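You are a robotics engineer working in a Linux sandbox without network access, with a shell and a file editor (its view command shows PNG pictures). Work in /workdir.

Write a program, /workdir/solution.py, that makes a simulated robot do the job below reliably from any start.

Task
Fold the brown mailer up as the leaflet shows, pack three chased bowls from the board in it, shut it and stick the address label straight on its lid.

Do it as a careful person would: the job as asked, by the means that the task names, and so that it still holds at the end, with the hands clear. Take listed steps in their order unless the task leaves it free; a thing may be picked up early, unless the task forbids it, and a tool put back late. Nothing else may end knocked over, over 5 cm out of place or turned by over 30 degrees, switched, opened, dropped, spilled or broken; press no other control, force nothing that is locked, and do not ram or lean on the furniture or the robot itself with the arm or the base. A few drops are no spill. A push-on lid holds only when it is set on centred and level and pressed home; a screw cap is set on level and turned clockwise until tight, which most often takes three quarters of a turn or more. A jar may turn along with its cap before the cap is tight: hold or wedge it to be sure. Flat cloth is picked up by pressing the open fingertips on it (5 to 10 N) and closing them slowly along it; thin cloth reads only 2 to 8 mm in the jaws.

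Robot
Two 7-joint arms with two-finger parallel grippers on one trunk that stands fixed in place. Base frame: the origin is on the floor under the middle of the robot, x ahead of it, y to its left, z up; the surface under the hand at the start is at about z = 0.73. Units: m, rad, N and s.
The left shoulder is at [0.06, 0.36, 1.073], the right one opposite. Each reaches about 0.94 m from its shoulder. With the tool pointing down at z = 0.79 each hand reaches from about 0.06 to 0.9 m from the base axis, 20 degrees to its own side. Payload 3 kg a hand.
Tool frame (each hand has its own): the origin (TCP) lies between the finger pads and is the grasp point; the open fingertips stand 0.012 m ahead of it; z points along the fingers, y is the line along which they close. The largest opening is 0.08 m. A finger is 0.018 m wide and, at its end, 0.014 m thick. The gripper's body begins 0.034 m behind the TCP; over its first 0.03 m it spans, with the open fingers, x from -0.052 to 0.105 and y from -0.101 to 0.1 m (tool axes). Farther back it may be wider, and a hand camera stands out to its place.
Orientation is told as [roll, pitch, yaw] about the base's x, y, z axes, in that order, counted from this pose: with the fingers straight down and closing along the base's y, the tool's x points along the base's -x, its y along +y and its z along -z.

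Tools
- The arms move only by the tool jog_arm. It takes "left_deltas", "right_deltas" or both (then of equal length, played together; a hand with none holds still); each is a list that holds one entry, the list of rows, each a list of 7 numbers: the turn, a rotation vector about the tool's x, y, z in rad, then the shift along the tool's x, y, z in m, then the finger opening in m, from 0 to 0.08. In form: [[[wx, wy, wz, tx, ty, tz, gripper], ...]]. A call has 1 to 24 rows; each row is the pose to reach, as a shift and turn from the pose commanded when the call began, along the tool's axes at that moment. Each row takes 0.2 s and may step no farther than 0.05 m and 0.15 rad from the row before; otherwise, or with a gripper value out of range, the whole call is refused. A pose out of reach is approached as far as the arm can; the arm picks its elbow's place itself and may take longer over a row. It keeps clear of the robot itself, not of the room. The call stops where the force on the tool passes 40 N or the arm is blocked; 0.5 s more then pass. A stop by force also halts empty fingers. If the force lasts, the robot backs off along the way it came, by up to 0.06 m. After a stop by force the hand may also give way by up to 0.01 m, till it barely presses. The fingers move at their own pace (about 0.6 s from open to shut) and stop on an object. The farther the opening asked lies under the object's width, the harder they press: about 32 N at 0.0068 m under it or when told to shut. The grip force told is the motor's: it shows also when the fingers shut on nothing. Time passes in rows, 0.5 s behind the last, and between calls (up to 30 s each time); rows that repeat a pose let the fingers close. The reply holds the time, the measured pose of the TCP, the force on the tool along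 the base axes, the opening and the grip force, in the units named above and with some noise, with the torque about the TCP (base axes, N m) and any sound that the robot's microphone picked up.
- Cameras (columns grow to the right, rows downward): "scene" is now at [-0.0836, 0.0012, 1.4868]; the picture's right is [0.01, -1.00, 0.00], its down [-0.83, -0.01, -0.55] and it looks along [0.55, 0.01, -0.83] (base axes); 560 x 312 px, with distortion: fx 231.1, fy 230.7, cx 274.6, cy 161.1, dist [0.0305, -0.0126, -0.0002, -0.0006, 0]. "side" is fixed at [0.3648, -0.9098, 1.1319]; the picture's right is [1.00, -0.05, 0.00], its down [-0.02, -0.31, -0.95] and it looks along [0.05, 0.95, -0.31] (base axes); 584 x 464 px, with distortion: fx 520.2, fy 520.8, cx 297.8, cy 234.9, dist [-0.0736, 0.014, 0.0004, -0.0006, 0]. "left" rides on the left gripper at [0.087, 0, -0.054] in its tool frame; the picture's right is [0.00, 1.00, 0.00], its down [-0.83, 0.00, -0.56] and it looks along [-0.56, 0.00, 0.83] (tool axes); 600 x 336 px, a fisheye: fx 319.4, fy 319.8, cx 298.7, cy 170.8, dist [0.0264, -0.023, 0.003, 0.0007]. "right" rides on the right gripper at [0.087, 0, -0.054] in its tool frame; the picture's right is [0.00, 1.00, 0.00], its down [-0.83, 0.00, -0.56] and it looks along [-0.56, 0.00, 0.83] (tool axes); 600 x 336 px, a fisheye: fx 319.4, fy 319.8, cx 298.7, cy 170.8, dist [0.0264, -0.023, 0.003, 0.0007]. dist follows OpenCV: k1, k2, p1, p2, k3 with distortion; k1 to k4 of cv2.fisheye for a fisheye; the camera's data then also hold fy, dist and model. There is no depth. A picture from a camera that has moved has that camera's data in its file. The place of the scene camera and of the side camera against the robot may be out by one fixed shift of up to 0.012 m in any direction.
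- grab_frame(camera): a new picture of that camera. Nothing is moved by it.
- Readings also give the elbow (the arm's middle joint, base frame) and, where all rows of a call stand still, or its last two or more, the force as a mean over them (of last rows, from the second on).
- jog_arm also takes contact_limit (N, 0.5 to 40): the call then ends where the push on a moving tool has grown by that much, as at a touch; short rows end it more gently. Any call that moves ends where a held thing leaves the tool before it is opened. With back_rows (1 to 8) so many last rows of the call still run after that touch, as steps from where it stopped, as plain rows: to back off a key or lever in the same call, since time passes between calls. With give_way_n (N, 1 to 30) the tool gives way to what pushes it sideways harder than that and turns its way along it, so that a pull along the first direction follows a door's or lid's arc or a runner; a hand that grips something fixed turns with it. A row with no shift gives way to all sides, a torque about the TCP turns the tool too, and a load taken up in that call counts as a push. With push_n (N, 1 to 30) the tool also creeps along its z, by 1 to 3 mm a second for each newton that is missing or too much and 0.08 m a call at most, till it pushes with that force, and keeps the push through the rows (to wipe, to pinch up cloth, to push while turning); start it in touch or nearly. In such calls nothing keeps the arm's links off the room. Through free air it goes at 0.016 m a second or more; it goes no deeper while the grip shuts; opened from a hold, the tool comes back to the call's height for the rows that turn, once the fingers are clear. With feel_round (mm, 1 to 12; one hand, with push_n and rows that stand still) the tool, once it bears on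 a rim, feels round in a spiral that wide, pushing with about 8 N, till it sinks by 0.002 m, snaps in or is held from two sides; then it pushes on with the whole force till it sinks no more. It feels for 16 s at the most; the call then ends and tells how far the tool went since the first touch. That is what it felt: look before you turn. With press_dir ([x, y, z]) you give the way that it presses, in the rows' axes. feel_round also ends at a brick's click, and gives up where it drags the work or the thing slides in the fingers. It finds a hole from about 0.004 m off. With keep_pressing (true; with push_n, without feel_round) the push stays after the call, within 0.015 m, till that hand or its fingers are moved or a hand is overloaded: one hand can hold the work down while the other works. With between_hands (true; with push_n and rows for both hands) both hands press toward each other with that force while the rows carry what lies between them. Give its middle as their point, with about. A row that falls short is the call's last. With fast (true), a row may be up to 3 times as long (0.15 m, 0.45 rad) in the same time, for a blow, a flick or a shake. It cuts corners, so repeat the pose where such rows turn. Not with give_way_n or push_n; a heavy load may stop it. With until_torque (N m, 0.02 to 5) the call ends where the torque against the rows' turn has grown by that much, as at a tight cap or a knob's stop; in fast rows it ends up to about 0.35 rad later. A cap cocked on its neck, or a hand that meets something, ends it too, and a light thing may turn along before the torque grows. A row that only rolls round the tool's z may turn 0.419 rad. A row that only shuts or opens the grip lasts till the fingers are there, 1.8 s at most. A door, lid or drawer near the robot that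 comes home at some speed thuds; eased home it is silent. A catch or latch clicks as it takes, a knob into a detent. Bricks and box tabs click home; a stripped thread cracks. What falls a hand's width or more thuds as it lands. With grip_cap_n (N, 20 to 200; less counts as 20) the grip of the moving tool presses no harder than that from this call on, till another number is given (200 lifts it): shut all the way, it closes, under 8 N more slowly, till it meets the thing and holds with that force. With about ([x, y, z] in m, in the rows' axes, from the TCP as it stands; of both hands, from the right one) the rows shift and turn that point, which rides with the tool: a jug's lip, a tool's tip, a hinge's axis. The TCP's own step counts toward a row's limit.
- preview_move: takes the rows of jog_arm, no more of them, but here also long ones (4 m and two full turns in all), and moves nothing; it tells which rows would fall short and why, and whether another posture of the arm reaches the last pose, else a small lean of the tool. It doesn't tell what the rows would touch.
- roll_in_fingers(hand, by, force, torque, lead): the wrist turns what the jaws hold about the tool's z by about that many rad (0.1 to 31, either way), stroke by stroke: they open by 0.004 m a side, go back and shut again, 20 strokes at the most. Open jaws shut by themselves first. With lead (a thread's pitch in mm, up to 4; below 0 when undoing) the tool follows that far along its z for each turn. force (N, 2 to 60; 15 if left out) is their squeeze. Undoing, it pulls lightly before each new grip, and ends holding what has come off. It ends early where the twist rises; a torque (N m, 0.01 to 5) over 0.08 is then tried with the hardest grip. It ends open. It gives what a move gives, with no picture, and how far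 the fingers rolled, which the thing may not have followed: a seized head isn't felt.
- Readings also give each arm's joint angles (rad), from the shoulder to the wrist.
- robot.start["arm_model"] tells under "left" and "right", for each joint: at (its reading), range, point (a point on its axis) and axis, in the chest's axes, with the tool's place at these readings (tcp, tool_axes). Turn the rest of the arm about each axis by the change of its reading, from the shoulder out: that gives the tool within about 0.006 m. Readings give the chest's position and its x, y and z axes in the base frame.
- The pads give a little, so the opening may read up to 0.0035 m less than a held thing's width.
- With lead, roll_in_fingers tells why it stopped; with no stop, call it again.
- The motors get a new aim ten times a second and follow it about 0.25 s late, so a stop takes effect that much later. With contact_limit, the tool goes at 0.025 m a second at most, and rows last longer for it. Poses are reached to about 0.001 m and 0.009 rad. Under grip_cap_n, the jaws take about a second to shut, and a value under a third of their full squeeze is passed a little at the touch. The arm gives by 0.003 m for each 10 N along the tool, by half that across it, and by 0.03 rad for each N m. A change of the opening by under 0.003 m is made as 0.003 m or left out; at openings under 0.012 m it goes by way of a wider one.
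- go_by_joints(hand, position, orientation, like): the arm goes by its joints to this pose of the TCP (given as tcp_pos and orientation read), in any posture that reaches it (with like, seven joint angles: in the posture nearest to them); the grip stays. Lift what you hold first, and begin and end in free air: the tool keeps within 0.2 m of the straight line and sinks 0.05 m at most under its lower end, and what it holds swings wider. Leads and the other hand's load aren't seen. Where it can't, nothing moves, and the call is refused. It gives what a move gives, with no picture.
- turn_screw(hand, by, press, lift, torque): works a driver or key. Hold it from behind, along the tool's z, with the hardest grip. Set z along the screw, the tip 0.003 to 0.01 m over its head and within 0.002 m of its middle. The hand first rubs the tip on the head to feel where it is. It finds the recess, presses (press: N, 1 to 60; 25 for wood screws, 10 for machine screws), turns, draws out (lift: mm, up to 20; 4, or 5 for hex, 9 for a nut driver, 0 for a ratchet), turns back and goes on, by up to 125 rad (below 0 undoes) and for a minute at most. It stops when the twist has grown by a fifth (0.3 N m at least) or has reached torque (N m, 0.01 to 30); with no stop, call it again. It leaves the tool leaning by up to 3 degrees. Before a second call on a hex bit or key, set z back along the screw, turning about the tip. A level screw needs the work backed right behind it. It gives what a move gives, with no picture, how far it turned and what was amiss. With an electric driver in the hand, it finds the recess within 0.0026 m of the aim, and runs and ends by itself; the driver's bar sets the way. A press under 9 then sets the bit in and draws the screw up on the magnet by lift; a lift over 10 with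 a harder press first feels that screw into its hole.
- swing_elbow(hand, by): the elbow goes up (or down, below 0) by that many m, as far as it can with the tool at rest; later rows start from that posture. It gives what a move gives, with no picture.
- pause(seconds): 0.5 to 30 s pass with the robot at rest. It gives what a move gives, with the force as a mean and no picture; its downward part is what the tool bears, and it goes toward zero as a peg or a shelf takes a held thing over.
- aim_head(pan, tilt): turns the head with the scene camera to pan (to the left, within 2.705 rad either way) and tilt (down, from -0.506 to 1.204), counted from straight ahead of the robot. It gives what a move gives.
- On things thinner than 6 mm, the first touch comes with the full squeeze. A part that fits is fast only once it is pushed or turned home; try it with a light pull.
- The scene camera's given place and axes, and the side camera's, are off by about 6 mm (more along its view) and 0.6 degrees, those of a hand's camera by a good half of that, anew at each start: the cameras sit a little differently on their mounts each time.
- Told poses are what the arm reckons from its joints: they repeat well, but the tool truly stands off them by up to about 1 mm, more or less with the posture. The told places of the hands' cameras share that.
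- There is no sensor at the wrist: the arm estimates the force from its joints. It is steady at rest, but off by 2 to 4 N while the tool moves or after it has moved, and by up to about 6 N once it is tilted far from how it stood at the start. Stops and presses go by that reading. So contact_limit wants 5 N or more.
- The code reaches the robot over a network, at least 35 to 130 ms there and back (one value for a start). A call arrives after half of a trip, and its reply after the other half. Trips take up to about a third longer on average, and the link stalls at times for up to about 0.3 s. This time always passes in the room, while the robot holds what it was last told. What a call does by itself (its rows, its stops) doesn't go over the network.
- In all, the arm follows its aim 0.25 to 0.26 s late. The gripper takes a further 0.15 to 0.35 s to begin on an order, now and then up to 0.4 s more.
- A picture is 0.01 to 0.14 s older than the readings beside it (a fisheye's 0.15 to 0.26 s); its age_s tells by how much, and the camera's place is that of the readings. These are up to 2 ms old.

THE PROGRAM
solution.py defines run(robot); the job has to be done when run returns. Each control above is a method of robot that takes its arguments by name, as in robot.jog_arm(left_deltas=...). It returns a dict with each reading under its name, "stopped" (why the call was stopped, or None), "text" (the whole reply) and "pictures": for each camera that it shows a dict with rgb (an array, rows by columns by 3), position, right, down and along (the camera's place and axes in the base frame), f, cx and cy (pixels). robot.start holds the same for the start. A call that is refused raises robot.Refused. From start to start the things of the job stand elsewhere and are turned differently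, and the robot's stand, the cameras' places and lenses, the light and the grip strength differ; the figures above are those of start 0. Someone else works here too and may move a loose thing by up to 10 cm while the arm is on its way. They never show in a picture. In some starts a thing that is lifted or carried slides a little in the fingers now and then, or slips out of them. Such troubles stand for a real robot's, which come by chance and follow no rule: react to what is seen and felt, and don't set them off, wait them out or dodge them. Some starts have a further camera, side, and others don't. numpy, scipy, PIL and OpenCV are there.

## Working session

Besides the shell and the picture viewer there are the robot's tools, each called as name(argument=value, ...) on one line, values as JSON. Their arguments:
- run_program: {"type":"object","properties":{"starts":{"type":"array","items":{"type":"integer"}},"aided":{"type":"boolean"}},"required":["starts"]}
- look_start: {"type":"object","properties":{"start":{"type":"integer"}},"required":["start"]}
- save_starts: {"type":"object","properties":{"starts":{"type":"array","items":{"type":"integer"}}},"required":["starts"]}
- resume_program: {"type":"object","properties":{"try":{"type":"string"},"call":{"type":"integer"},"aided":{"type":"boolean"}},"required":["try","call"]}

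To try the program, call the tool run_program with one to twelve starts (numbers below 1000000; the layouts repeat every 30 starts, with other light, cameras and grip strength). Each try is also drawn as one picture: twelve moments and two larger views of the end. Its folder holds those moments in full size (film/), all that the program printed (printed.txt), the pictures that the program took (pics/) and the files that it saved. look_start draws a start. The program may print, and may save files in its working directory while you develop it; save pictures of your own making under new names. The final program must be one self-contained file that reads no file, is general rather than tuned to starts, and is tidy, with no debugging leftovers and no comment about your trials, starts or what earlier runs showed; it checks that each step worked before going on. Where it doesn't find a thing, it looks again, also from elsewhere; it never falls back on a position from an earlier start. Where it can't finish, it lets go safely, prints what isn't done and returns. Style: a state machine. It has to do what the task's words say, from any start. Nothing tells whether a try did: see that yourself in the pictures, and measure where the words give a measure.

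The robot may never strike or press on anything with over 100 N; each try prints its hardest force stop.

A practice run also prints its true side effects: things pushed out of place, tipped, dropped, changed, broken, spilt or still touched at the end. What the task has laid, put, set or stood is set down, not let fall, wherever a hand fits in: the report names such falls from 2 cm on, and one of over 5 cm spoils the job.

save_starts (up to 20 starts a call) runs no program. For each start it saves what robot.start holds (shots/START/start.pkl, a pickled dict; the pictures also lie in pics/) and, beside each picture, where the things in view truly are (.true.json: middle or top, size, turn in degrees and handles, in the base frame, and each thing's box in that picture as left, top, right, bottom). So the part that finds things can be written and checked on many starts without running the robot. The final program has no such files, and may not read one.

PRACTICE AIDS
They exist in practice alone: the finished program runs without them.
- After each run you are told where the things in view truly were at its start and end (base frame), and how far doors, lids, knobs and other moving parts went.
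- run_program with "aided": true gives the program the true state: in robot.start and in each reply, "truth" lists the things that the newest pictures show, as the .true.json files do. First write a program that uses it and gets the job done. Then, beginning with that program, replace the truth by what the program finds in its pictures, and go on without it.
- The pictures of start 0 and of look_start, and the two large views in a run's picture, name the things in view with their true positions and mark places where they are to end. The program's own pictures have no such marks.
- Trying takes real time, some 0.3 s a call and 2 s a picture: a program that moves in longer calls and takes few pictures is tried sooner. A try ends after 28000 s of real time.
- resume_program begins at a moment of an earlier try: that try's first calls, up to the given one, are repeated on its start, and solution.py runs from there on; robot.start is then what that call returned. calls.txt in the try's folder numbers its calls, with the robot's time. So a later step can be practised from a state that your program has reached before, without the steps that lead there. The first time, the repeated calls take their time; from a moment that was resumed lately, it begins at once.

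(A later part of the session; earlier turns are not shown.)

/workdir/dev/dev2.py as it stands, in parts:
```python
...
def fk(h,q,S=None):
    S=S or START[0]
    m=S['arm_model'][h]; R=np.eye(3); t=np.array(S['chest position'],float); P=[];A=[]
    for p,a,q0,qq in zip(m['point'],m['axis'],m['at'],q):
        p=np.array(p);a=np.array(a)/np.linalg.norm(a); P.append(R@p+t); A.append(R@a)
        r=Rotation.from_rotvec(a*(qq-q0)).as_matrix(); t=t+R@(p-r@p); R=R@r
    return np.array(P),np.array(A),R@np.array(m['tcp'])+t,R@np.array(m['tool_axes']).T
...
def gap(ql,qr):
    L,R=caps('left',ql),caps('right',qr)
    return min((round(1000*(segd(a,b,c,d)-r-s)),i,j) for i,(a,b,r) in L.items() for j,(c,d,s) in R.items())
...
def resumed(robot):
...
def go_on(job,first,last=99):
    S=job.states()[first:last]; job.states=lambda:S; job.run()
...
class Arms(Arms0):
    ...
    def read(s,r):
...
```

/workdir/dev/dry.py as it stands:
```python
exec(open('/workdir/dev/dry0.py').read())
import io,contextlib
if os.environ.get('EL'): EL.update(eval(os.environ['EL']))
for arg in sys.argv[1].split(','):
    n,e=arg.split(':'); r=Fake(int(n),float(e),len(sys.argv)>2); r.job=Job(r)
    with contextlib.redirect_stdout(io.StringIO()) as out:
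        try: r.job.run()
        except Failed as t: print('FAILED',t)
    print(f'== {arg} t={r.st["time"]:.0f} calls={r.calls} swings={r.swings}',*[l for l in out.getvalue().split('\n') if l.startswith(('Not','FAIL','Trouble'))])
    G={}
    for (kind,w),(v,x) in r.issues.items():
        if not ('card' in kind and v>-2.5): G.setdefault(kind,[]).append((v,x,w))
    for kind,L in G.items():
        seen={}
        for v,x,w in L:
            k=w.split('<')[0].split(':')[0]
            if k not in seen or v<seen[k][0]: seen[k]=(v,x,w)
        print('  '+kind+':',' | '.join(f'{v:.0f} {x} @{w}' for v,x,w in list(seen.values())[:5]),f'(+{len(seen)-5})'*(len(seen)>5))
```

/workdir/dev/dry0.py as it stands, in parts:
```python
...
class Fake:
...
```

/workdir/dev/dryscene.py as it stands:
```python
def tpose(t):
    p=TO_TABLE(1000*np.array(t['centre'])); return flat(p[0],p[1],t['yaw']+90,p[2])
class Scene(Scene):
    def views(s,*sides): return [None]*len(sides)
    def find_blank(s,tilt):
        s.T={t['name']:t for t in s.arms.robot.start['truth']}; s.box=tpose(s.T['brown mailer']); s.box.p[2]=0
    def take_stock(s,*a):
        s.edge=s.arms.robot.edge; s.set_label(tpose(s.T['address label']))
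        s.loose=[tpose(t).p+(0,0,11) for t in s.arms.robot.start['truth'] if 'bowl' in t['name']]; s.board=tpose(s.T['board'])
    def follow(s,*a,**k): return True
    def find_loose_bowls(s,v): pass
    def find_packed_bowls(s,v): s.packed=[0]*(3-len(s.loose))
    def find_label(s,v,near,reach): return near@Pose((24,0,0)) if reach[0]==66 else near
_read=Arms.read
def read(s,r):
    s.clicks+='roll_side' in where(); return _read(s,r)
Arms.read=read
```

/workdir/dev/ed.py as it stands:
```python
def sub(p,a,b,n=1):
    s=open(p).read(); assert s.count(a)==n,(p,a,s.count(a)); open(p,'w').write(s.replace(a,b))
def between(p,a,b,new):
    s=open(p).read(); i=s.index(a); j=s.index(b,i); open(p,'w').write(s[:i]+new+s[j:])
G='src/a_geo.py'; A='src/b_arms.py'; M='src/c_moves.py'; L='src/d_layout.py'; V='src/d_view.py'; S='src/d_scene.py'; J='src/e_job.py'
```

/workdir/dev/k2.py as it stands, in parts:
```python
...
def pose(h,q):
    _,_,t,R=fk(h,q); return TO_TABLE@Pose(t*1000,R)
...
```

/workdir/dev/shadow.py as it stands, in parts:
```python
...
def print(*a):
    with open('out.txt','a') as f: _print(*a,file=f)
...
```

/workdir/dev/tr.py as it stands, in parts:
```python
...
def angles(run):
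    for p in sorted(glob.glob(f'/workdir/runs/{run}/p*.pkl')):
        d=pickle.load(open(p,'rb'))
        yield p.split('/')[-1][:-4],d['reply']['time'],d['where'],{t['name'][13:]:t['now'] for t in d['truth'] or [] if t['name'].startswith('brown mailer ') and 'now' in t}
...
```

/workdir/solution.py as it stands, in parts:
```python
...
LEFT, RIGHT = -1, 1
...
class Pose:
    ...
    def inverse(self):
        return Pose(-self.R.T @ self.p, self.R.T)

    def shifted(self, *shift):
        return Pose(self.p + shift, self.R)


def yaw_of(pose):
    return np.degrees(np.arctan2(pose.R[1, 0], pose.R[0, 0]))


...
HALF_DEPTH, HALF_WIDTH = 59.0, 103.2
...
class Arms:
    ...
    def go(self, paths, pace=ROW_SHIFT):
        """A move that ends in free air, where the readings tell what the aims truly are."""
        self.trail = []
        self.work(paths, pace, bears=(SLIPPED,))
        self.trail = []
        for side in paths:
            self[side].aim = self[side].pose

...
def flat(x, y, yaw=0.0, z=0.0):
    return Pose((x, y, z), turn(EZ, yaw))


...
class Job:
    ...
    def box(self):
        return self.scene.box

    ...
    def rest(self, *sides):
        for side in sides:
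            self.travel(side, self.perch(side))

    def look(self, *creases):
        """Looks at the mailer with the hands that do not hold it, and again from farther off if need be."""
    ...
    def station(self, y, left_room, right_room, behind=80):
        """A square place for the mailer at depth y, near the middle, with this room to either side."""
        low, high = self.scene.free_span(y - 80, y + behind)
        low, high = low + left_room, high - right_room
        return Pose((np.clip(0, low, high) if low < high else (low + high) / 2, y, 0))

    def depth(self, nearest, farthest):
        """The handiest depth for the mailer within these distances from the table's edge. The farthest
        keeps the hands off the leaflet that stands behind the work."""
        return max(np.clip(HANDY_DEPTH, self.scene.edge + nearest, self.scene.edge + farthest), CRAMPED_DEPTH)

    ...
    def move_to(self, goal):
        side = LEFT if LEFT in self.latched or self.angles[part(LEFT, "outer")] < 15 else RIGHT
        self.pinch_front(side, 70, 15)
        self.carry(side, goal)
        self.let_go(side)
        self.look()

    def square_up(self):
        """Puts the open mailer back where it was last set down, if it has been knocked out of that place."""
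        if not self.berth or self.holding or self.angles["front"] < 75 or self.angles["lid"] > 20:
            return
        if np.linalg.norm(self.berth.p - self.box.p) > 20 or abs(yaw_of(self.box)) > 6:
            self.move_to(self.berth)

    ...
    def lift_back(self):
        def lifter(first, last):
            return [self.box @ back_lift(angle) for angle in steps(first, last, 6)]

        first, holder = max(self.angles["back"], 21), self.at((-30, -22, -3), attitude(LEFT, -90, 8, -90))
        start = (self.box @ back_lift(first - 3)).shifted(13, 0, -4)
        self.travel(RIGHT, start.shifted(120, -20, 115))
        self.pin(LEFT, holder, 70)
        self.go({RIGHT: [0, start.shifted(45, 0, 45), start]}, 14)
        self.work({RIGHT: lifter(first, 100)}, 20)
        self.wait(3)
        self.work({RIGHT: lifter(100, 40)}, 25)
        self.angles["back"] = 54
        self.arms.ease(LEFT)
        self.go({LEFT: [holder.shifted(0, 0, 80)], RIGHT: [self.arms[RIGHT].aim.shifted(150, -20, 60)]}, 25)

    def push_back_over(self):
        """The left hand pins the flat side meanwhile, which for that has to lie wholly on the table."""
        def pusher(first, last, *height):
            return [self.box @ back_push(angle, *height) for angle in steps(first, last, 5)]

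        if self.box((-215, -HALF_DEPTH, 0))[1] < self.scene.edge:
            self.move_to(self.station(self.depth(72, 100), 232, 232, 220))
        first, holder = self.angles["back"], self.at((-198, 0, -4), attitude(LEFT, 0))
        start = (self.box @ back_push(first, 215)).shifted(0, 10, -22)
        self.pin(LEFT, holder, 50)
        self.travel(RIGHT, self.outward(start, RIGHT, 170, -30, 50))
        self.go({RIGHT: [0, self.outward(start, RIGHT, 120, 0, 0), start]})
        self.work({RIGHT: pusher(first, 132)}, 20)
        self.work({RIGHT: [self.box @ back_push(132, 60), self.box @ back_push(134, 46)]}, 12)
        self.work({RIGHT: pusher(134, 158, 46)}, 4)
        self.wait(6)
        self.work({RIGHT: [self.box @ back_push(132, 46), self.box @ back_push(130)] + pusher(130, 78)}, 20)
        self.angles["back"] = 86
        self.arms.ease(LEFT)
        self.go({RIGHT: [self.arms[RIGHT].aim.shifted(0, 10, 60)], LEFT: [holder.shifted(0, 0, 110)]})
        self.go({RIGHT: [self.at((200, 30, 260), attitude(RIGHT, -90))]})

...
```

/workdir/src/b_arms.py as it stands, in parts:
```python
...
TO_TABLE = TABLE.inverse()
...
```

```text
truly, at the end (base frame, m): brown mailer middle [0.513, 0.004, 0.731], turned -90.0 degrees; chased bowl middle [0.538, -0.047, 0.744], turned -68.0 degrees; brown mailer inside top [0.517, 0.004, 0.733], turned -90.0 degrees; chased bowl middle [0.541, 0.049, 0.744], turned -94.0 degrees; chased bowl middle [0.504, 0.004, 0.744], turned -83.0 degrees; address label middle [0.509, -0.019, 0.784], turned -90.0 degrees; brown mailer left wall top middle [0.513, 0.104, 0.785], turned to 85.0 degrees (shut 90.0, open 0.0); brown mailer right wall top middle [0.514, -0.096, 0.785], turned to 89.4 degrees (shut 90.0, open 0.0); brown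 mailer left front ear middle [0.48, 0.104, 0.757], turned to 89.5 degrees (shut 90.0, open 0.0); brown mailer right front ear middle [0.48, -0.096, 0.757], turned to 89.5 degrees (shut 90.0, open 0.0); brown mailer left lid wing middle [0.513, 0.096, 0.763], turned to 89.1 degrees (shut 90.0, open 0.0); brown mailer left outer wall middle [0.513, 0.107, 0.758], turned to 89.5 degrees (shut 90.0, open 0.0); brown mailer right lid wing middle [0.514, -0.088, 0.763], turned to 88.9 degrees (shut 90.0, open 0.0); brown mailer left inner wall middle [0.513, 0.1, 0.759], turned to 94.2 degrees (shut 90.0, open 0.0); brown mailer right outer wall middle [0.514, -0.1, 0.758], turned to 89.5 degrees (shut 90.0, open 0.0); brown mailer right inner wall middle [0.514, -0.093, 0.759], turned to 89.8 degrees (shut 90.0, open 0.0)
truly, parts that move: brown mailer right front ear turns from 90 (shut) to 0 (open) degrees: -0 at the start, -61.2 to 144.5 on the way, 89.5 at the end; brown mailer right outer wall turns from 90 (shut) to 0 (open) degrees: -0 at the start, -0 to 90.5 on the way, 89.5 at the end; brown mailer right wall top turns from 90 (shut) to 0 (open) degrees: 0 at the start, 0 to 99.3 on the way, 89.4 at the end; brown mailer right inner wall turns from 90 (shut) to 0 (open) degrees: 0 at the start, 0 to 103.4 on the way, 89.8 at the end; brown mailer left inner wall turns from 90 (shut) to 0 (open) degrees: 0 at the start, 0 to 110.1 on the way, 94.2 at the end; brown mailer front wall turns from 90 (shut) to 0 (open) degrees: 0 at the start, -0.2 to 157.3 on the way, 89.4 at the end; brown mailer right back ear turns from 90 (shut) to 0 (open) degrees: 0 at the start, -29.7 to 135.4 on the way, 89.5 at the end; brown mailer left wall top turns from 90 (shut) to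 0 (open) degrees: 0 at the start, -0.1 to 99.1 on the way, 85 at the end
find the things, attempt 1
lift the front wall, attempt 1
crease the front wall, attempt 1
start the back crease, attempt 1
lift the back wall, attempt 1
crease the back wall, attempt 1
fold the left ears in, attempt 1
raise the left side, attempt 1
roll the left side in, attempt 1
fold the right ears in, attempt 1
raise the right side, attempt 1
roll the right side in, attempt 1
pack the bowls, attempt 1
fold the tuck flap, attempt 1
fold the left wing, attempt 1
fold the right wing, attempt 1
bend the lid forward, attempt 1
shut the lid, attempt 1
stick the label on, attempt 1

start 134: the program ran to its end; ended at 1022 s after 560 calls; force stops 0; side effects: none; picture: runs/117_start134/film.png
truly, at the start (base frame, m): brown mailer middle [0.484, 0.115, 0.731], turned -95.0 degrees; chased bowl middle [0.509, 0.415, 0.751], turned -83.0 degrees; brown mailer inside top [0.488, 0.115, 0.733], turned -95.0 degrees; chased bowl middle [0.603, 0.427, 0.751], turned -83.0 degrees; chased bowl middle [0.415, 0.404, 0.751], turned -83.0 degrees; address label middle [0.33, -0.315, 0.805], turned -116.0 degrees; board middle [0.509, 0.415, 0.735], turned -83.0 degrees; brown mailer right lid wing middle [0.644, -0.011, 0.731], turned to 0.0 degrees (shut 90.0, open 0.0); leaflet middle [0.864, 0.124, 0.863], turned -86.0 degrees; brown mailer tuck flap middle [0.732, 0.092, 0.731], turned to -0.0 degrees (shut 90.0, open 0.0); brown mailer lid middle [0.652, 0.1, 0.731], turned to -0.0 degrees (shut 90.0, open 0.0); brown mailer right back ear middle [0.556, -0.018, 0.731], turned to 0.0 degrees (shut 90.0, open 0.0); brown mailer left inner wall middle [0.501, 0.304,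 0.731], turned to 0.0 degrees (shut 90.0, open 0.0); brown mailer back wall middle [0.569, 0.107, 0.731], turned to -0.0 degrees (shut 90.0, open 0.0); brown mailer left wall top middle [0.498, 0.275, 0.731], turned to 0.0 degrees (shut 90.0, open 0.0); brown mailer left outer wall middle [0.496, 0.245, 0.731], turned to -0.0 degrees (shut 90.0, open 0.0)
truly, at the end (base frame, m): brown mailer middle [0.515, -0.002, 0.731], turned -90.0 degrees; chased bowl middle [0.546, -0.061, 0.744], turned -76.0 degrees; brown mailer inside top [0.519, -0.002, 0.733], turned -90.0 degrees; chased bowl middle [0.541, 0.049, 0.744], turned -93.0 degrees; chased bowl middle [0.508, 0.001, 0.744], turned -81.0 degrees; address label middle [0.513, -0.025, 0.784], turned -90.0 degrees; brown mailer left wall top middle [0.515, 0.099, 0.785], turned to 86.5 degrees (shut 90.0, open 0.0); brown mailer right wall top middle [0.516, -0.102, 0.785], turned to 88.2 degrees (shut 90.0, open 0.0); brown mailer left front ear middle [0.482, 0.098, 0.757], turned to 89.5 degrees (shut 90.0, open 0.0); brown mailer right front ear middle [0.482, -0.102, 0.757], turned to 89.5 degrees (shut 90.0, open 0.0); brown mailer left lid wing middle [0.515, 0.091, 0.763], turned to 88.8 degrees (shut 90.0, open 0.0); brown mailer left outer wall middle [0.515, 0.102, 0.758], turned to 89.5 degrees (shut 90.0, open 0.0); brown mailer right lid wing middle [0.516, -0.094, 0.763], turned to 88.8 degrees (shut 90.0, open 0.0); brown mailer left inner wall middle [0.515, 0.095, 0.759], turned to 92.7 degrees (shut 90.0, open 0.0); brown mailer right outer wall middle [0.516, -0.105, 0.758], turned to 89.5 degrees (shut 90.0, open 0.0); brown mailer right inner wall middle [0.516, -0.098, 0.759], turned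 to 91.0 degrees (shut 90.0, open 0.0)
truly, parts that move: brown mailer right lid wing turns from 90 (shut) to 0 (open) degrees: 0 at the start, 0 to 151.8 on the way, 88.8 at the end; brown mailer tuck flap turns from 90 (shut) to 0 (open) degrees: -0 at the start, -1.1 to 126.9 on the way, 88 at the end; brown mailer lid turns from 90 (shut) to 0 (open) degrees: -0 at the start, -1.4 to 91.5 on the way, 91.5 at the end; brown mailer right back ear turns from 90 (shut) to 0 (open) degrees: 0 at the start, -35.2 to 135 on the way, 89.5 at the end; brown mailer left inner wall turns from 90 (shut) to 0 (open) degrees: 0 at the start, 0 to 110.5 on the way, 92.7 at the end; brown mailer back wall turns from 90 (shut) to 0 (open) degrees: -0 at the start, -0 to 150.1 on the way, 90.8 at the end; brown mailer left wall top turns from 90 (shut) to 0 (open) degrees: 0 at the start, -0.1 to 98.9 on the way, 86.5 at the end; brown mailer left outer wall turns from 90 (shut) to 0 (open) degrees: -0 at the start, -0.2 to 90.5 on the way, 89.5 at the end
find the things, attempt 1
lift the front wall, attempt 1
crease the front wall, attempt 1
start the back crease, attempt 1
lift the back wall, attempt 1
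crease the back wall, attempt 1
fold the left ears in, attempt 1
raise the left side, attempt 1
roll the left side in, attempt 1
fold the right ears in, attempt 1
raise the right side, attempt 1
roll the right side in, attempt 1
pack the bowls, attempt 1
fold the tuck flap, attempt 1
fold the left wing, attempt 1
fold the right wing, attempt 1
bend the lid forward, attempt 1
shut the lid, attempt 1
stick the label on, attempt 1

start 138: the program ran to its end; ended at 1061 s after 555 calls; force stops 0; side effects: none; picture: runs/117_start138/film.png
truly, at the start (base frame, m): brown mailer middle [0.543, 0.018, 0.731], turned -59.0 degrees; chased bowl middle [0.648, 0.337, 0.751], turned -106.0 degrees; brown mailer inside top [0.547, 0.02, 0.733], turned -59.0 degrees; chased bowl middle [0.557, 0.363, 0.751], turned -106.0 degrees; chased bowl middle [0.465, 0.388, 0.751], turned -106.0 degrees; address label middle [0.526, -0.389, 0.805], turned -81.0 degrees; brown mailer right front ear middle [0.536, -0.134, 0.731], turned to -0.0 degrees (shut 90.0, open 0.0); board middle [0.557, 0.363, 0.735], turned -106.0 degrees; brown mailer right outer wall middle [0.61, -0.094, 0.731], turned to -0.0 degrees (shut 90.0, open 0.0); brown mailer right wall top middle [0.626, -0.119, 0.731], turned to 0.0 degrees (shut 90.0, open 0.0); brown mailer front wall middle [0.47, -0.026, 0.731], turned to 0.0 degrees (shut 90.0, open 0.0); brown mailer right inner wall middle [0.641, -0.144, 0.731], turned to 0.0 degrees (shut 90.0, open 0.0); brown mailer left lid wing middle [0.633, 0.201, 0.731], turned to 0.0 degrees (shut 90.0, open 0.0); brown mailer left back ear middle [0.551, 0.169, 0.731], turned to 0.0 degrees (shut 90.0, open 0.0); brown mailer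 right back ear middle [0.68, -0.047, 0.731], turned to 0.0 degrees (shut 90.0, open 0.0); brown mailer left inner wall middle [0.446, 0.18, 0.731], turned to 0.0 degrees (shut 90.0, open 0.0)
truly, at the end (base frame, m): brown mailer middle [0.512, 0.0, 0.731], turned -88.0 degrees; chased bowl middle [0.539, -0.047, 0.744], turned -92.0 degrees; brown mailer inside top [0.516, 0.0, 0.733], turned -88.0 degrees; chased bowl middle [0.537, 0.049, 0.744], turned -118.0 degrees; chased bowl middle [0.503, 0.001, 0.744], turned -104.0 degrees; address label middle [0.509, -0.024, 0.784], turned -88.0 degrees; brown mailer left wall top middle [0.508, 0.1, 0.785], turned to 84.3 degrees (shut 90.0, open 0.0); brown mailer right wall top middle [0.516, -0.1, 0.785], turned to 88.5 degrees (shut 90.0, open 0.0); brown mailer left front ear middle [0.475, 0.099, 0.757], turned to 89.5 degrees (shut 90.0, open 0.0); brown mailer right front ear middle [0.483, -0.101, 0.757], turned to 89.5 degrees (shut 90.0, open 0.0); brown mailer left lid wing middle [0.508, 0.092, 0.763], turned to 88.8 degrees (shut 90.0, open 0.0); brown mailer left outer wall middle [0.508, 0.104, 0.758], turned to 89.5 degrees (shut 90.0, open 0.0); brown mailer left inner wall middle [0.508, 0.096, 0.759], turned to 94.8 degrees (shut 90.0, open 0.0); brown mailer right lid wing middle [0.516, -0.092, 0.763], turned to 89.0 degrees (shut 90.0, open 0.0); brown mailer right outer wall middle [0.517, -0.103, 0.758], turned to 89.5 degrees (shut 90.0, open 0.0); brown mailer right inner wall middle [0.516, -0.096, 0.759], turned to 90.7 degrees (shut 90.0, open 0.0)
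truly, parts that move: brown mailer right front ear turns from 90 (shut) to 0 (open) degrees: -0 at the start, -50 to 144.1 on the way, 89.5 at the end; brown mailer right outer wall turns from 90 (shut) to 0 (open) degrees: -0 at the start, -0 to 90.5 on the way, 89.5 at the end; brown mailer right wall top turns from 90 (shut) to 0 (open) degrees: 0 at the start, 0 to 99.3 on the way, 88.5 at the end; brown mailer front wall turns from 90 (shut) to 0 (open) degrees: 0 at the start, 0 to 153.9 on the way, 89.4 at the end; brown mailer right inner wall turns from 90 (shut) to 0 (open) degrees: 0 at the start, 0 to 105.5 on the way, 90.7 at the end; brown mailer left lid wing turns from 90 (shut) to 0 (open) degrees: 0 at the start, 0 to 151.4 on the way, 88.8 at the end; brown mailer left back ear turns from 90 (shut) to 0 (open) degrees: 0 at the start, -34.1 to 132.9 on the way, 89.5 at the end; brown mailer right back ear turns from 90 (shut) to 0 (open) degrees: 0 at the start, -34.1 to 137.2 on the way, 89.5 at the end
find the things, attempt 1
lift the front wall, attempt 1
crease the front wall, attempt 1
start the back crease, attempt 1
lift the back wall, attempt 1
crease the back wall, attempt 1
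fold the left ears in, attempt 1
raise the left side, attempt 1
roll the left side in, attempt 1
fold the right ears in, attempt 1
raise the right side, attempt 1
roll the right side in, attempt 1
pack the bowls, attempt 1
fold the tuck flap, attempt 1
fold the left wing, attempt 1
fold the right wing, attempt 1
bend the lid forward, attempt 1
shut the lid, attempt 1
stick the label on, attempt 1

start 140: the program ran to its end; ended at 1055 s after 562 calls; force stops 0; side effects: none; picture: runs/117_start140/film.png
truly, at the start (base frame, m): brown mailer middle [0.408, 0.052, 0.731], turned -116.0 degrees; chased bowl middle [0.545, 0.368, 0.751], turned -92.0 degrees; brown mailer inside top [0.412, 0.05, 0.733], turned -116.0 degrees; chased bowl middle [0.45, 0.372, 0.751], turned -92.0 degrees; chased bowl middle [0.355, 0.376, 0.751], turned -92.0 degrees; address label middle [0.451, -0.298, 0.805], turned -70.0 degrees; brown mailer back wall middle [0.485, 0.014, 0.731], turned to -0.0 degrees (shut 90.0, open 0.0); brown mailer right back ear middle [0.428, -0.098, 0.731], turned to 0.0 degrees (shut 90.0, open 0.0); brown mailer right lid wing middle [0.513, -0.124, 0.731], turned to 0.0 degrees (shut 90.0, open 0.0); brown mailer lid middle [0.56, -0.023, 0.731], turned to -0.0 degrees (shut 90.0, open 0.0); brown mailer right outer wall middle [0.351, -0.065, 0.731], turned to -0.0 degrees (shut 90.0, open 0.0); brown mailer tuck flap middle [0.632, -0.058, 0.731], turned to -0.0 degrees (shut 90.0, open 0.0); brown mailer right wall top middle [0.338, -0.092, 0.731], turned to 0.0 degrees (shut 90.0, open 0.0); brown mailer right inner wall middle [0.325, -0.118, 0.731], turned to 0.0 degrees (shut 90.0, open 0.0); brown mailer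 left lid wing middle [0.611, 0.076, 0.731], turned to 0.0 degrees (shut 90.0, open 0.0); brown mailer left back ear middle [0.539, 0.128, 0.731], turned to 0.0 degrees (shut 90.0, open 0.0)
truly, at the end (base frame, m): brown mailer middle [0.515, 0.028, 0.731], turned -89.0 degrees; chased bowl middle [0.541, -0.017, 0.744], turned -82.0 degrees; brown mailer inside top [0.519, 0.028, 0.733], turned -89.0 degrees; chased bowl middle [0.541, 0.082, 0.744], turned -109.0 degrees; chased bowl middle [0.504, 0.03, 0.744], turned -93.0 degrees; address label middle [0.515, 0.004, 0.784], turned -90.0 degrees; brown mailer left wall top middle [0.514, 0.128, 0.785], turned to 86.8 degrees (shut 90.0, open 0.0); brown mailer right wall top middle [0.516, -0.073, 0.785], turned to 88.3 degrees (shut 90.0, open 0.0); brown mailer left front ear middle [0.481, 0.127, 0.757], turned to 89.5 degrees (shut 90.0, open 0.0); brown mailer right front ear middle [0.483, -0.073, 0.757], turned to 89.5 degrees (shut 90.0, open 0.0); brown mailer left lid wing middle [0.514, 0.12, 0.763], turned to 88.8 degrees (shut 90.0, open 0.0); brown mailer left outer wall middle [0.514, 0.131, 0.758], turned to 89.5 degrees (shut 90.0, open 0.0); brown mailer right lid wing middle [0.516, -0.065, 0.763], turned to 88.8 degrees (shut 90.0, open 0.0); brown mailer left inner wall middle [0.514, 0.124, 0.759], turned to 92.5 degrees (shut 90.0, open 0.0); brown mailer right outer wall middle [0.516, -0.076, 0.758], turned to 89.5 degrees (shut 90.0, open 0.0); brown mailer right inner wall middle [0.516, -0.069, 0.759], turned to 91.0 degrees (shut 90.0, open 0.0)
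truly, parts that move: brown mailer back wall turns from 90 (shut) to 0 (open) degrees: -0 at the start, -0 to 150.5 on the way, 90.8 at the end; brown mailer right back ear turns from 90 (shut) to 0 (open) degrees: 0 at the start, -36.5 to 137.1 on the way, 89.5 at the end; brown mailer right lid wing turns from 90 (shut) to 0 (open) degrees: 0 at the start, -0.3 to 154.3 on the way, 88.8 at the end; brown mailer lid turns from 90 (shut) to 0 (open) degrees: -0 at the start, -1.8 to 91.5 on the way, 91.5 at the end; brown mailer right outer wall turns from 90 (shut) to 0 (open) degrees: -0 at the start, -0 to 90.5 on the way, 89.5 at the end; brown mailer tuck flap turns from 90 (shut) to 0 (open) degrees: -0 at the start, -1.1 to 125.8 on the way, 88 at the end; brown mailer right wall top turns from 90 (shut) to 0 (open) degrees: 0 at the start, 0 to 99.3 on the way, 88.3 at the end; brown mailer right inner wall turns from 90 (shut) to 0 (open) degrees: 0 at the start, 0 to 106.9 on the way, 91 at the end
find the things, attempt 1
lift the front wall, attempt 1
crease the front wall, attempt 1
start the back crease, attempt 1
lift the back wall, attempt 1
crease the back wall, attempt 1
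fold the left ears in, attempt 1
raise the left side, attempt 1
roll the left side in, attempt 1
fold the right ears in, attempt 1
raise the right side, attempt 1
roll the right side in, attempt 1
pack the bowls, attempt 1
fold the tuck flap, attempt 1
fold the left wing, attempt 1
fold the right wing, attempt 1
bend the lid forward, attempt 1
shut the lid, attempt 1
stick the label on, attempt 1

start 143: the program ran to its end; ended at 1002 s after 536 calls; force stops 0; side effects: none; picture: runs/117_start143/film.png
truly, at the start (base frame, m): brown mailer middle [0.574, 0.076, 0.731], turned -109.0 degrees; chased bowl middle [0.779, 0.332, 0.751], turned -101.0 degrees; brown mailer inside top [0.578, 0.075, 0.733], turned -109.0 degrees; chased bowl middle [0.685, 0.351, 0.751], turned -101.0 degrees; chased bowl middle [0.592, 0.369, 0.751], turned -101.0 degrees; address label middle [0.555, -0.358, 0.805], turned -60.0 degrees; brown mailer right wall top middle [0.522, -0.075, 0.731], turned to 0.0 degrees (shut 90.0, open 0.0); brown mailer right inner wall middle [0.513, -0.103, 0.731], turned to 0.0 degrees (shut 90.0, open 0.0); brown mailer right outer wall middle [0.532, -0.047, 0.731], turned to -0.0 degrees (shut 90.0, open 0.0); brown mailer right front ear middle [0.454, -0.015, 0.731], turned to -0.0 degrees (shut 90.0, open 0.0); brown mailer left front ear middle [0.535, 0.223, 0.731], turned to -0.0 degrees (shut 90.0, open 0.0); brown mailer right back ear middle [0.613, -0.07, 0.731], turned to 0.0 degrees (shut 90.0, open 0.0); brown mailer left inner wall middle [0.635, 0.255, 0.731], turned to 0.0 degrees (shut 90.0, open 0.0); brown mailer left wall top middle [0.626, 0.228, 0.731], turned to 0.0 degrees (shut 90.0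, open 0.0); brown mailer front wall middle [0.494, 0.104, 0.731], turned to 0.0 degrees (shut 90.0, open 0.0); brown mailer left outer wall middle [0.616, 0.199, 0.731], turned to -0.0 degrees (shut 90.0, open 0.0)
truly, at the end (base frame, m): brown mailer middle [0.544, 0.002, 0.731], turned -90.0 degrees; chased bowl middle [0.569, -0.044, 0.744], turned -91.0 degrees; brown mailer inside top [0.548, 0.002, 0.733], turned -90.0 degrees; chased bowl middle [0.571, 0.049, 0.744], turned -122.0 degrees; chased bowl middle [0.535, 0.003, 0.744], turned -103.0 degrees; address label middle [0.542, -0.022, 0.784], turned -90.0 degrees; brown mailer left wall top middle [0.543, 0.102, 0.785], turned to 89.0 degrees (shut 90.0, open 0.0); brown mailer right wall top middle [0.545, -0.098, 0.785], turned to 87.1 degrees (shut 90.0, open 0.0); brown mailer left front ear middle [0.51, 0.102, 0.757], turned to 89.5 degrees (shut 90.0, open 0.0); brown mailer right front ear middle [0.511, -0.098, 0.757], turned to 89.5 degrees (shut 90.0, open 0.0); brown mailer left lid wing middle [0.543, 0.094, 0.763], turned to 88.8 degrees (shut 90.0, open 0.0); brown mailer left outer wall middle [0.543, 0.106, 0.758], turned to 89.5 degrees (shut 90.0, open 0.0); brown mailer right lid wing middle [0.545, -0.09, 0.763], turned to 88.8 degrees (shut 90.0, open 0.0); brown mailer left inner wall middle [0.543, 0.098, 0.759], turned to 90.3 degrees (shut 90.0, open 0.0); brown mailer right outer wall middle [0.545, -0.101, 0.758], turned to 89.5 degrees (shut 90.0, open 0.0); brown mailer right inner wall middle [0.545, -0.094, 0.759], turned to 92.1 degrees (shut 90.0, open 0.0)
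truly, parts that move: brown mailer right wall top turns from 90 (shut) to 0 (open) degrees: 0 at the start, 0 to 99.3 on the way, 87.1 at the end; brown mailer right inner wall turns from 90 (shut) to 0 (open) degrees: 0 at the start, 0 to 104.4 on the way, 92.1 at the end; brown mailer right outer wall turns from 90 (shut) to 0 (open) degrees: -0 at the start, -0 to 90.5 on the way, 89.5 at the end; brown mailer right front ear turns from 90 (shut) to 0 (open) degrees: -0 at the start, -41.8 to 145 on the way, 89.5 at the end; brown mailer left front ear turns from 90 (shut) to 0 (open) degrees: -0 at the start, -41.8 to 143.5 on the way, 89.5 at the end; brown mailer right back ear turns from 90 (shut) to 0 (open) degrees: 0 at the start, -28.6 to 136.5 on the way, 89.5 at the end; brown mailer left inner wall turns from 90 (shut) to 0 (open) degrees: 0 at the start, 0 to 107.2 on the way, 90.3 at the end; brown mailer left wall top turns from 90 (shut) to 0 (open) degrees: 0 at the start, -0.1 to 99.1 on the way, 89 at the end
find the things, attempt 1
lift the front wall, attempt 1
crease the front wall, attempt 1
start the back crease, attempt 1
lift the back wall, attempt 1
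crease the back wall, attempt 1
fold the left ears in, attempt 1
raise the left side, attempt 1
roll the left side in, attempt 1
fold the right ears in, attempt 1
raise the right side, attempt 1
roll the right side in, attempt 1
pack the bowls, attempt 1
fold the tuck flap, attempt 1
fold the left wing, attempt 1
fold the right wing, attempt 1
bend the lid forward, attempt 1
shut the lid, attempt 1
stick the label on, attempt 1
```

```bash
cd /workdir; ls runs | tail -13; cmp solution.py dev/final_v1.py && echo same; ls runs/117_start130 runs/117_start130/pics | head -30
```

```text
116_start21
117_start111
117_start120
117_start121
117_start123
117_start126
117_start129
117_start130
117_start133
117_start134
117_start138
117_start140
117_start143
same
runs/117_start130:
calls.txt
film
film.png
pics
printed.txt
solution.py

runs/117_start130/pics:
000_left.json
000_left.png
000_right.json
000_right.png
000_scene.json
000_scene.png
000_side.json
000_side.png
004_scene.json
004_scene.png
007_left.json
007_left.png
008_right.json
008_right.png
012_left.json
012_left.png
013_right.json
013_right.png
018_left.json
018_left.png
019_right.json
```

View /workdir/runs/117_start130/film.png

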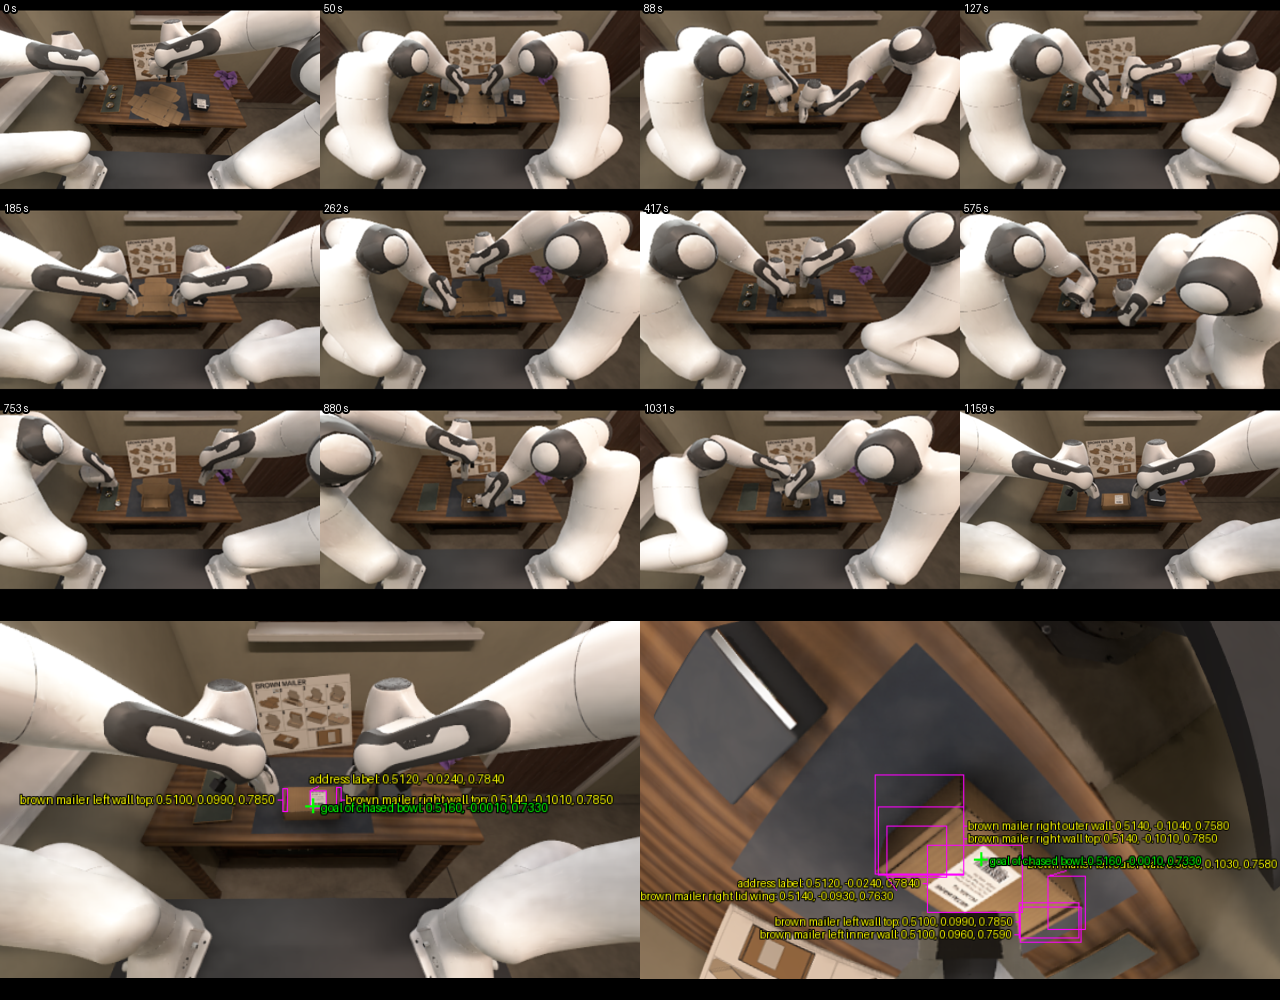

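```bash
cd /workdir; python3 - <<'E'
exec(open('dev/ed.py').read())
sub(J,'''        if self.box((-215, -HALF_DEPTH, 0))[1] < self.scene.edge:
            self.move_to(self.station(self.depth(72, 100), 232, 232, 220))
''','''        overhang = self.scene.edge - self.box((-200, -HALF_DEPTH, 0))[1]
        if overhang > -2:
            self.move_to(self.box @ flat(0, 0, -np.degrees((overhang + 12) / 200)))
''')
sub(J,'''        """The left hand pins the flat side meanwhile, which for that has to lie wholly on the table."""''','''        """The left hand pins the flat side meanwhile, so that side is first swung wholly onto the table."""''')
sub(J,'''        self.angles["back"] = 54
''','''        self.angles["back"] = 45
''')
sub(J,'''        if np.linalg.norm(self.berth.p - self.box.p) > 20 or abs(yaw_of(self.box)) > 6:
''','''        astray = self.berth.inverse() @ self.box
        if np.linalg.norm(astray.p) > 20 or abs(yaw_of(astray)) > 6:
''')
E
cat > /tmp/r.py <<'E'
exec(open('/workdir/dev/dry0.py').read())
for x,y,yaw,edge,back in ((-83,587,0,515,45),(-83,557,0,400,45),(-83,557,0,515,45),(-83,562,3,515,40),(-90,565,-2,515,36),(0,537,0,465,40),(-60,545,3,465,38)):
    r=Fake(21,edge,False); r.job=job=Job(r); job.scene.box=flat(x,y,yaw); job.scene.edge=edge; job.angles.update(front=90,back=back)
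    job.look=lambda *a: job.rest(LEFT,RIGHT)
    job.rest(LEFT,RIGHT); job.push_back_over()
    print(x,y,yaw,edge,back,round(yaw_of(job.box),1),[(k[0],k[1][:18],round(float(v[0]),1),v[1]) for k,v in r.issues.items()],flush=True)
E
(python3 /tmp/r.py > /tmp/r.txt 2>&1 &); python3 dev/dry.py 21:515,9:465 card | cut -c1-260; cat /tmp/r.txt | cut -c1-300
cat > dev/x18.py <<'E'
def run(robot):
    job=resumed(robot); a=job.arms
    a.go({LEFT:[a[LEFT].pose.shifted(0,0,20),a[LEFT].pose.shifted(0,0,120)]})
    job.look('back'); job.berth=job.box
    go_on(job,5,6)
E
dev/mk3 x18.py; grep "^STATE=" runs/085_start21/solution.py >> solution.py; sed -n '/^def go_on/,/^def /p' dev/dev2.py dev/shadow.py; grep -n -i "stop" runs/117_start13[03]/calls.txt | head
```

```text
== 21:515 t=837 calls=287 swings=111
  card right: -3 front:tip @let_go:4<crease_front:17 | -3 right wing:body @lift_back:8<succeeds:2 | -19 right inner:body @press_tabs_home:13<fold_side:12 
  feeder right: 14  @lift_back:8<succeeds:2 | 12  @fold_wing:7<succeeds:2 | 10  @take_label:12<stick_label:8 
  gap: 10 fork/body @push_back_over:13<succeeds:2 | 19 body/body @start_tuck:9<fold_tuck:5 
  limit left: 0 j7 @fold_ear:10<fold_ears:5 | 0 j6 @start_tuck:9<fold_tuck:5 
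  card left: -19 left inner:body @press_tabs_home:13<fold_side:12 
  REACH left: -2 [ 1.7  1.1 -1.2  2.4  0.  -0.5 -0.4] @start_tuck:9<fold_tuck:5 
  elbow: -452  @shut:21<succeeds:2 | -452  @bear_down:1<shut:23 | -452  @look:5<succeeds:2 
== 9:465 t=821 calls=281 swings=109
  card right: -3 front:tip @let_go:4<crease_front:17 | -3 right wing:body @lift_back:8<succeeds:2 | -19 right inner:body @press_tabs_home:13<fold_side:12 
  card left: -19 left inner:body @press_tabs_home:13<fold_side:12 
  gap: 19 body/body @start_tuck:9<fold_tuck:5 
  feeder right: 10  @take_label:12<stick_label:8 
-83 587 0 515 45 0.0 [('REACH right', 'push_back_over:12', -10.3, '[ 0.5  1.3 -0.1  0.5 -0.   1.1  0.5]')]
-83 557 0 400 45 0.0 []
-83 557 0 515 45 -8.3 [('gap', 'push_back_over:13', 10.0, 'fork/body'), ('gap', 'push_back_over:14', 15.0, 'fork/body'), ('gap', 'push_back_over:17', 15.0, 'fork/body')]
-83 562 3 515 40 -6.9 [('gap', 'push_back_over:13', 13.0, 'fork/body'), ('gap', 'push_back_over:14', 18.0, 'fork/body'), ('gap', 'push_back_over:17', 18.0, 'fork/body')]
-90 565 -2 515 36 -6.0 [('gap', 'push_back_over:13', 13.0, 'fork/body'), ('gap', 'push_back_over:14', 18.0, 'fork/body'), ('gap', 'push_back_over:17', 18.0, 'fork/body')]
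0 537 0 465 40 0.0 []
-60 545 3 465 38 3.0 []
def go_on(job,first,last=99):
    S=job.states()[first:last]; job.states=lambda:S; job.run()
def truth(job,*cams):
```

```bash
cd /workdir; cat > /tmp/r.py <<'E'
exec(open('/workdir/dev/dry0.py').read())
for x,y,yaw,edge,back in ((-83,557,0,515,45),(-83,557,-11,400,45),(0,537,0,465,40),(-60,545,-4,400,38),(-60,500,0,400,45),(-20,410,0,300,45)):
  o=[]
  for elbow in (0,8,12,16):
    r=Fake(21,edge,False); r.job=job=Job(r); job.scene.box=flat(x,y,yaw); job.scene.edge=edge; job.angles.update(front=90,back=back)
    job.look=lambda *a: job.rest(LEFT,RIGHT)
    pin=job.pin; job.pin=lambda s,p,w,e=0: pin(s,p,w,elbow)
    worst=[99,0]
    def check(free):
        worst[0]=min(worst[0],gap(r.q['left'],r.q['right'])[0]); worst[1]=min(worst[1],TO_TABLE(1000*fk('left',r.q['left'])[0])[3,0])
    job.rest(LEFT,RIGHT); r.check=check; job.push_back_over()
    o.append((elbow,round(worst[0]),round(worst[1]),[k[0] for k in r.issues]))
  print(x,y,yaw,o,flush=True)
E
python3 /tmp/r.py
```

```text
-83 557 0 [(0, 10, -363, []), (8, 46, -377, []), (12, 59, -400, []), (16, 65, -422, [])]
-83 557 -11 [(0, 4, -353, []), (8, 38, -376, []), (12, 52, -398, []), (16, 63, -420, [])]
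0 537 0 [(0, 48, -344, []), (8, 68, -349, []), (12, 68, -371, []), (16, 68, -392, [])]
-60 545 -4 [(0, 25, -353, []), (8, 65, -371, []), (12, 68, -394, []), (16, 68, -417, [])]
-60 500 0 [(0, 37, -369, []), (8, 68, -379, []), (12, 68, -405, []), (16, 68, -428, [])]
-20 410 0 [(0, 55, -385, []), (8, 68, -389, []), (12, 68, -401, []), (16, 68, -424, [])]
```

```bash
cd /workdir; python3 - <<'E'
exec(open('dev/ed.py').read())
sub(J,'self.pin(LEFT, holder, 50)','self.pin(LEFT, holder, 50, 10)')
E
sed -i 's/go_on(job,5,6)/go_on(job,5,7)/' dev/x18.py; dev/mk3 x18.py; grep "^STATE=" runs/085_start21/solution.py >> solution.py
(python3 dev/dry.py 0:215,14:266,2:314,7:365,12:414,21:515,9:465 card > /tmp/dry1.txt 2>&1 &)
```

```text
(no output)
```

resume_program(try="082_start21", call=151, aided=true)

```text
start 21: the program ran to its end; ended at 410 s after 64 calls; force stops 0; side effects: none; picture: runs/118_start21/film.png
truly, at the start (base frame, m): brown mailer middle [0.616, 0.13, 0.731], turned -79.0 degrees; chased bowl middle [0.662, 0.46, 0.751], turned -77.0 degrees; brown mailer inside top [0.62, 0.131, 0.733], turned -79.0 degrees; chased bowl middle [0.755, 0.482, 0.751], turned -77.0 degrees; chased bowl middle [0.847, 0.503, 0.751], turned -77.0 degrees; address label middle [0.7, -0.219, 0.805], turned -83.0 degrees; brown mailer right outer wall middle [0.641, 0.003, 0.731], turned to -0.0 degrees (shut 90.0, open 0.0); brown mailer right wall top middle [0.647, -0.026, 0.731], turned to 0.0 degrees (shut 90.0, open 0.0); brown mailer right inner wall middle [0.653, -0.055, 0.731], turned to 0.0 degrees (shut 90.0, open 0.0); brown mailer right back ear middle [0.723, 0.024, 0.731], turned to 0.0 degrees (shut 90.0, open 0.0); brown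 mailer left inner wall middle [0.579, 0.316, 0.731], turned to 0.0 degrees (shut 90.0, open 0.0); brown mailer right front ear middle [0.558, -0.009, 0.731], turned to -0.0 degrees (shut 90.0, open 0.0); brown mailer left wall top middle [0.585, 0.287, 0.731], turned to 0.0 degrees (shut 90.0, open 0.0); brown mailer left front ear middle [0.509, 0.237, 0.731], turned to -0.0 degrees (shut 90.0, open 0.0); brown mailer back wall middle [0.7, 0.147, 0.731], turned to -0.0 degrees (shut 90.0, open 0.0); brown mailer right lid wing middle [0.806, 0.055, 0.731], turned to 0.0 degrees (shut 90.0, open 0.0)
truly, at the end (base frame, m): brown mailer middle [0.581, 0.054, 0.731], turned -90.0 degrees; chased bowl middle [0.662, 0.46, 0.751], turned -77.0 degrees; brown mailer inside top [0.585, 0.054, 0.733], turned -90.0 degrees; chased bowl middle [0.755, 0.482, 0.751], turned -77.0 degrees; chased bowl middle [0.847, 0.503, 0.751], turned -77.0 degrees; address label middle [0.7, -0.219, 0.805], turned -83.0 degrees; brown mailer right lid wing middle [0.661, -0.057, 0.842], turned to -1.3 degrees (shut 90.0, open 0.0); brown mailer tuck flap middle [0.673, 0.054, 0.919], turned to 1.1 degrees (shut 90.0, open 0.0); brown mailer right front ear middle [0.51, -0.069, 0.756], turned to -27.8 degrees (shut 90.0, open 0.0); brown mailer lid middle [0.66, 0.054, 0.84], turned to 1.1 degrees (shut 90.0, open 0.0); brown mailer front wall middle [0.521, 0.054, 0.758], turned to 88.6 degrees (shut 90.0, open 0.0); brown mailer left lid wing middle [0.659, 0.166, 0.842], turned to 1.2 degrees (shut 90.0, open 0.0); brown mailer left front ear middle [0.547, 0.157, 0.757], turned to 82.4 degrees (shut 90.0, open 0.0); brown mailer right outer wall middle [0.582, -0.076, 0.732],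 turned to 0.0 degrees (shut 90.0, open 0.0); brown mailer right back ear middle [0.649, -0.071, 0.755], turned to -9.3 degrees (shut 90.0, open 0.0); brown mailer right wall top middle [0.582, -0.106, 0.732], turned to 0.1 degrees (shut 90.0, open 0.0)
truly, parts that move: brown mailer right outer wall turns from 90 (shut) to 0 (open) degrees: -0 at the start, -0 to 0.5 on the way, 0 at the end; brown mailer right wall top turns from 90 (shut) to 0 (open) degrees: 0 at the start, 0 to 0.1 on the way, 0.1 at the end; brown mailer right inner wall turns from 90 (shut) to 0 (open) degrees: 0 at the start, 0 to 0.1 on the way, 0.1 at the end; brown mailer right back ear turns from 90 (shut) to 0 (open) degrees: 0 at the start, -25.5 to 0.5 on the way, -9.3 at the end; brown mailer left inner wall turns from 90 (shut) to 0 (open) degrees: 0 at the start, 0 to 0.1 on the way, 0.1 at the end; brown mailer right front ear turns from 90 (shut) to 0 (open) degrees: -0 at the start, -27.9 to -0 on the way, -27.8 at the end; brown mailer left wall top turns from 90 (shut) to 0 (open) degrees: 0 at the start, -0.1 to 0 on the way, -0.1 at the end; brown mailer left front ear turns from 90 (shut) to 0 (open) degrees: -0 at the start, -27.9 to 145.2 on the way, 82.4 at the end
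```

```bash
cd /workdir; dev/o 118_start21 220; grep -v "card r\|card l" /tmp/dry1.txt | cut -c1-200
```

```text
   <2 t285> M=-77,561,0 d=-0,-0,0 e=2,1,-1 q1.4 B=46
crease the back wall, attempt 1
   <4 t302> M=-76,560,-8 d=1,-0,-1 e=2,1,-0 q1.4
   <6 t343> M=-76,557,-10 d=-0,-4,-1 e=2,1,-1 q1.2 F=89(88) B=84
fold the left ears in, attempt 1
   <7 t359> M=-52,581,-1 d=0,2,-1 e=1,0,-1 q1.1 RBE=0(-9)
   <8 t401> M=-52,583,-1 d=0,1,-0 e=2,1,-1 q1.1 F=89(89) B=80(79) LFE=82(82) LBE=79 RBE=0(-9)
== 0:215 t=890 calls=286 swings=133
  leaflet right: -43  @lift_back:8<succeeds:2 
  sinks: -44 right @look:5<succeeds:2 
  feeder right: 11  @raise_side:12<succeeds:2 | 10  @take_label:12<stick_label:8 
  gap: 19 body/body @start_tuck:9<fold_tuck:5 
  leaflet left: -5  @shut:21<succeeds:2 
== 14:266 t=872 calls=286 swings=125
  leaflet left: 11  @slide:7<bring_to_edge:10 
  leaflet right: -2  @lift_back:8<succeeds:2 
  sinks: -22 right @look:5<succeeds:2 
  feeder right: 11  @raise_side:12<succeeds:2 | 10  @take_label:12<stick_label:8 
  gap: 19 body/body @start_tuck:9<fold_tuck:5 
== 2:314 t=877 calls=286 swings=127
  gap: 18 fork/l7 @lift_front:17<succeeds:2 | 19 body/body @start_tuck:9<fold_tuck:5 
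  leaflet right: 10  @lift_back:8<succeeds:2 
  feeder right: 10  @raise_side:12<succeeds:2 | 10  @take_label:12<stick_label:8 | 8  @travel_sideways:1<lay_label:6 
== 7:365 t=850 calls=280 swings=119
  leaflet right: 12  @slide:7<bring_to_edge:10 | 10  @lift_back:8<succeeds:2 
  sinks: -23 right @look:5<succeeds:2 
  gap: 19 body/body @start_tuck:9<fold_tuck:5 
  feeder right: 10  @take_label:12<stick_label:8 
== 12:414 t=836 calls=279 swings=114
  sinks: -22 right @look:5<succeeds:2 
  gap: 19 body/body @start_tuck:9<fold_tuck:5 
  feeder right: 13  @fold_wing:8<succeeds:2 | 10  @take_label:12<stick_label:8 
== 21:515 t=837 calls=287 swings=111
  feeder right: 14  @lift_back:8<succeeds:2 | 12  @fold_wing:7<succeeds:2 | 10  @take_label:12<stick_label:8 
  limit left: 0 j7 @fold_ear:10<fold_ears:5 | 0 j6 @start_tuck:9<fold_tuck:5 
  REACH left: -2 [ 1.7  1.1 -1.2  2.4  0.  -0.5 -0.4] @start_tuck:9<fold_tuck:5 
  gap: 19 body/body @start_tuck:9<fold_tuck:5 
  elbow: -452  @shut:21<succeeds:2 | -452  @bear_down:1<shut:23 | -452  @look:5<succeeds:2 
== 9:465 t=821 calls=281 swings=109
  gap: 19 body/body @start_tuck:9<fold_tuck:5 
  feeder right: 10  @take_label:12<stick_label:8 
```

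```bash
cd /workdir; cat > dev/ends.py <<'E'
import sys,glob,cv2,numpy as np
T=[]
for d in sorted(glob.glob(f'/workdir/runs/{sys.argv[1]}_start*')):
    p=sorted(glob.glob(d+'/pics/*_right.png'),key=lambda p:int(p.split('/')[-1].split('_')[0]))[-1]
    im=cv2.imread(p)[60:336,130:490].copy(); im=cv2.convertScaleAbs(im,alpha=1.25); cv2.putText(im,d.split('start')[1],(5,22),0,0.8,(0,255,255),2); T.append(im)
while len(T)%4: T.append(T[0]*0)
cv2.imwrite('/workdir/v/ends.png',np.vstack([np.hstack(T[i:i+4]) for i in range(0,len(T),4)]))
E
python3 dev/ends.py 117
```

```text
(no output)
```

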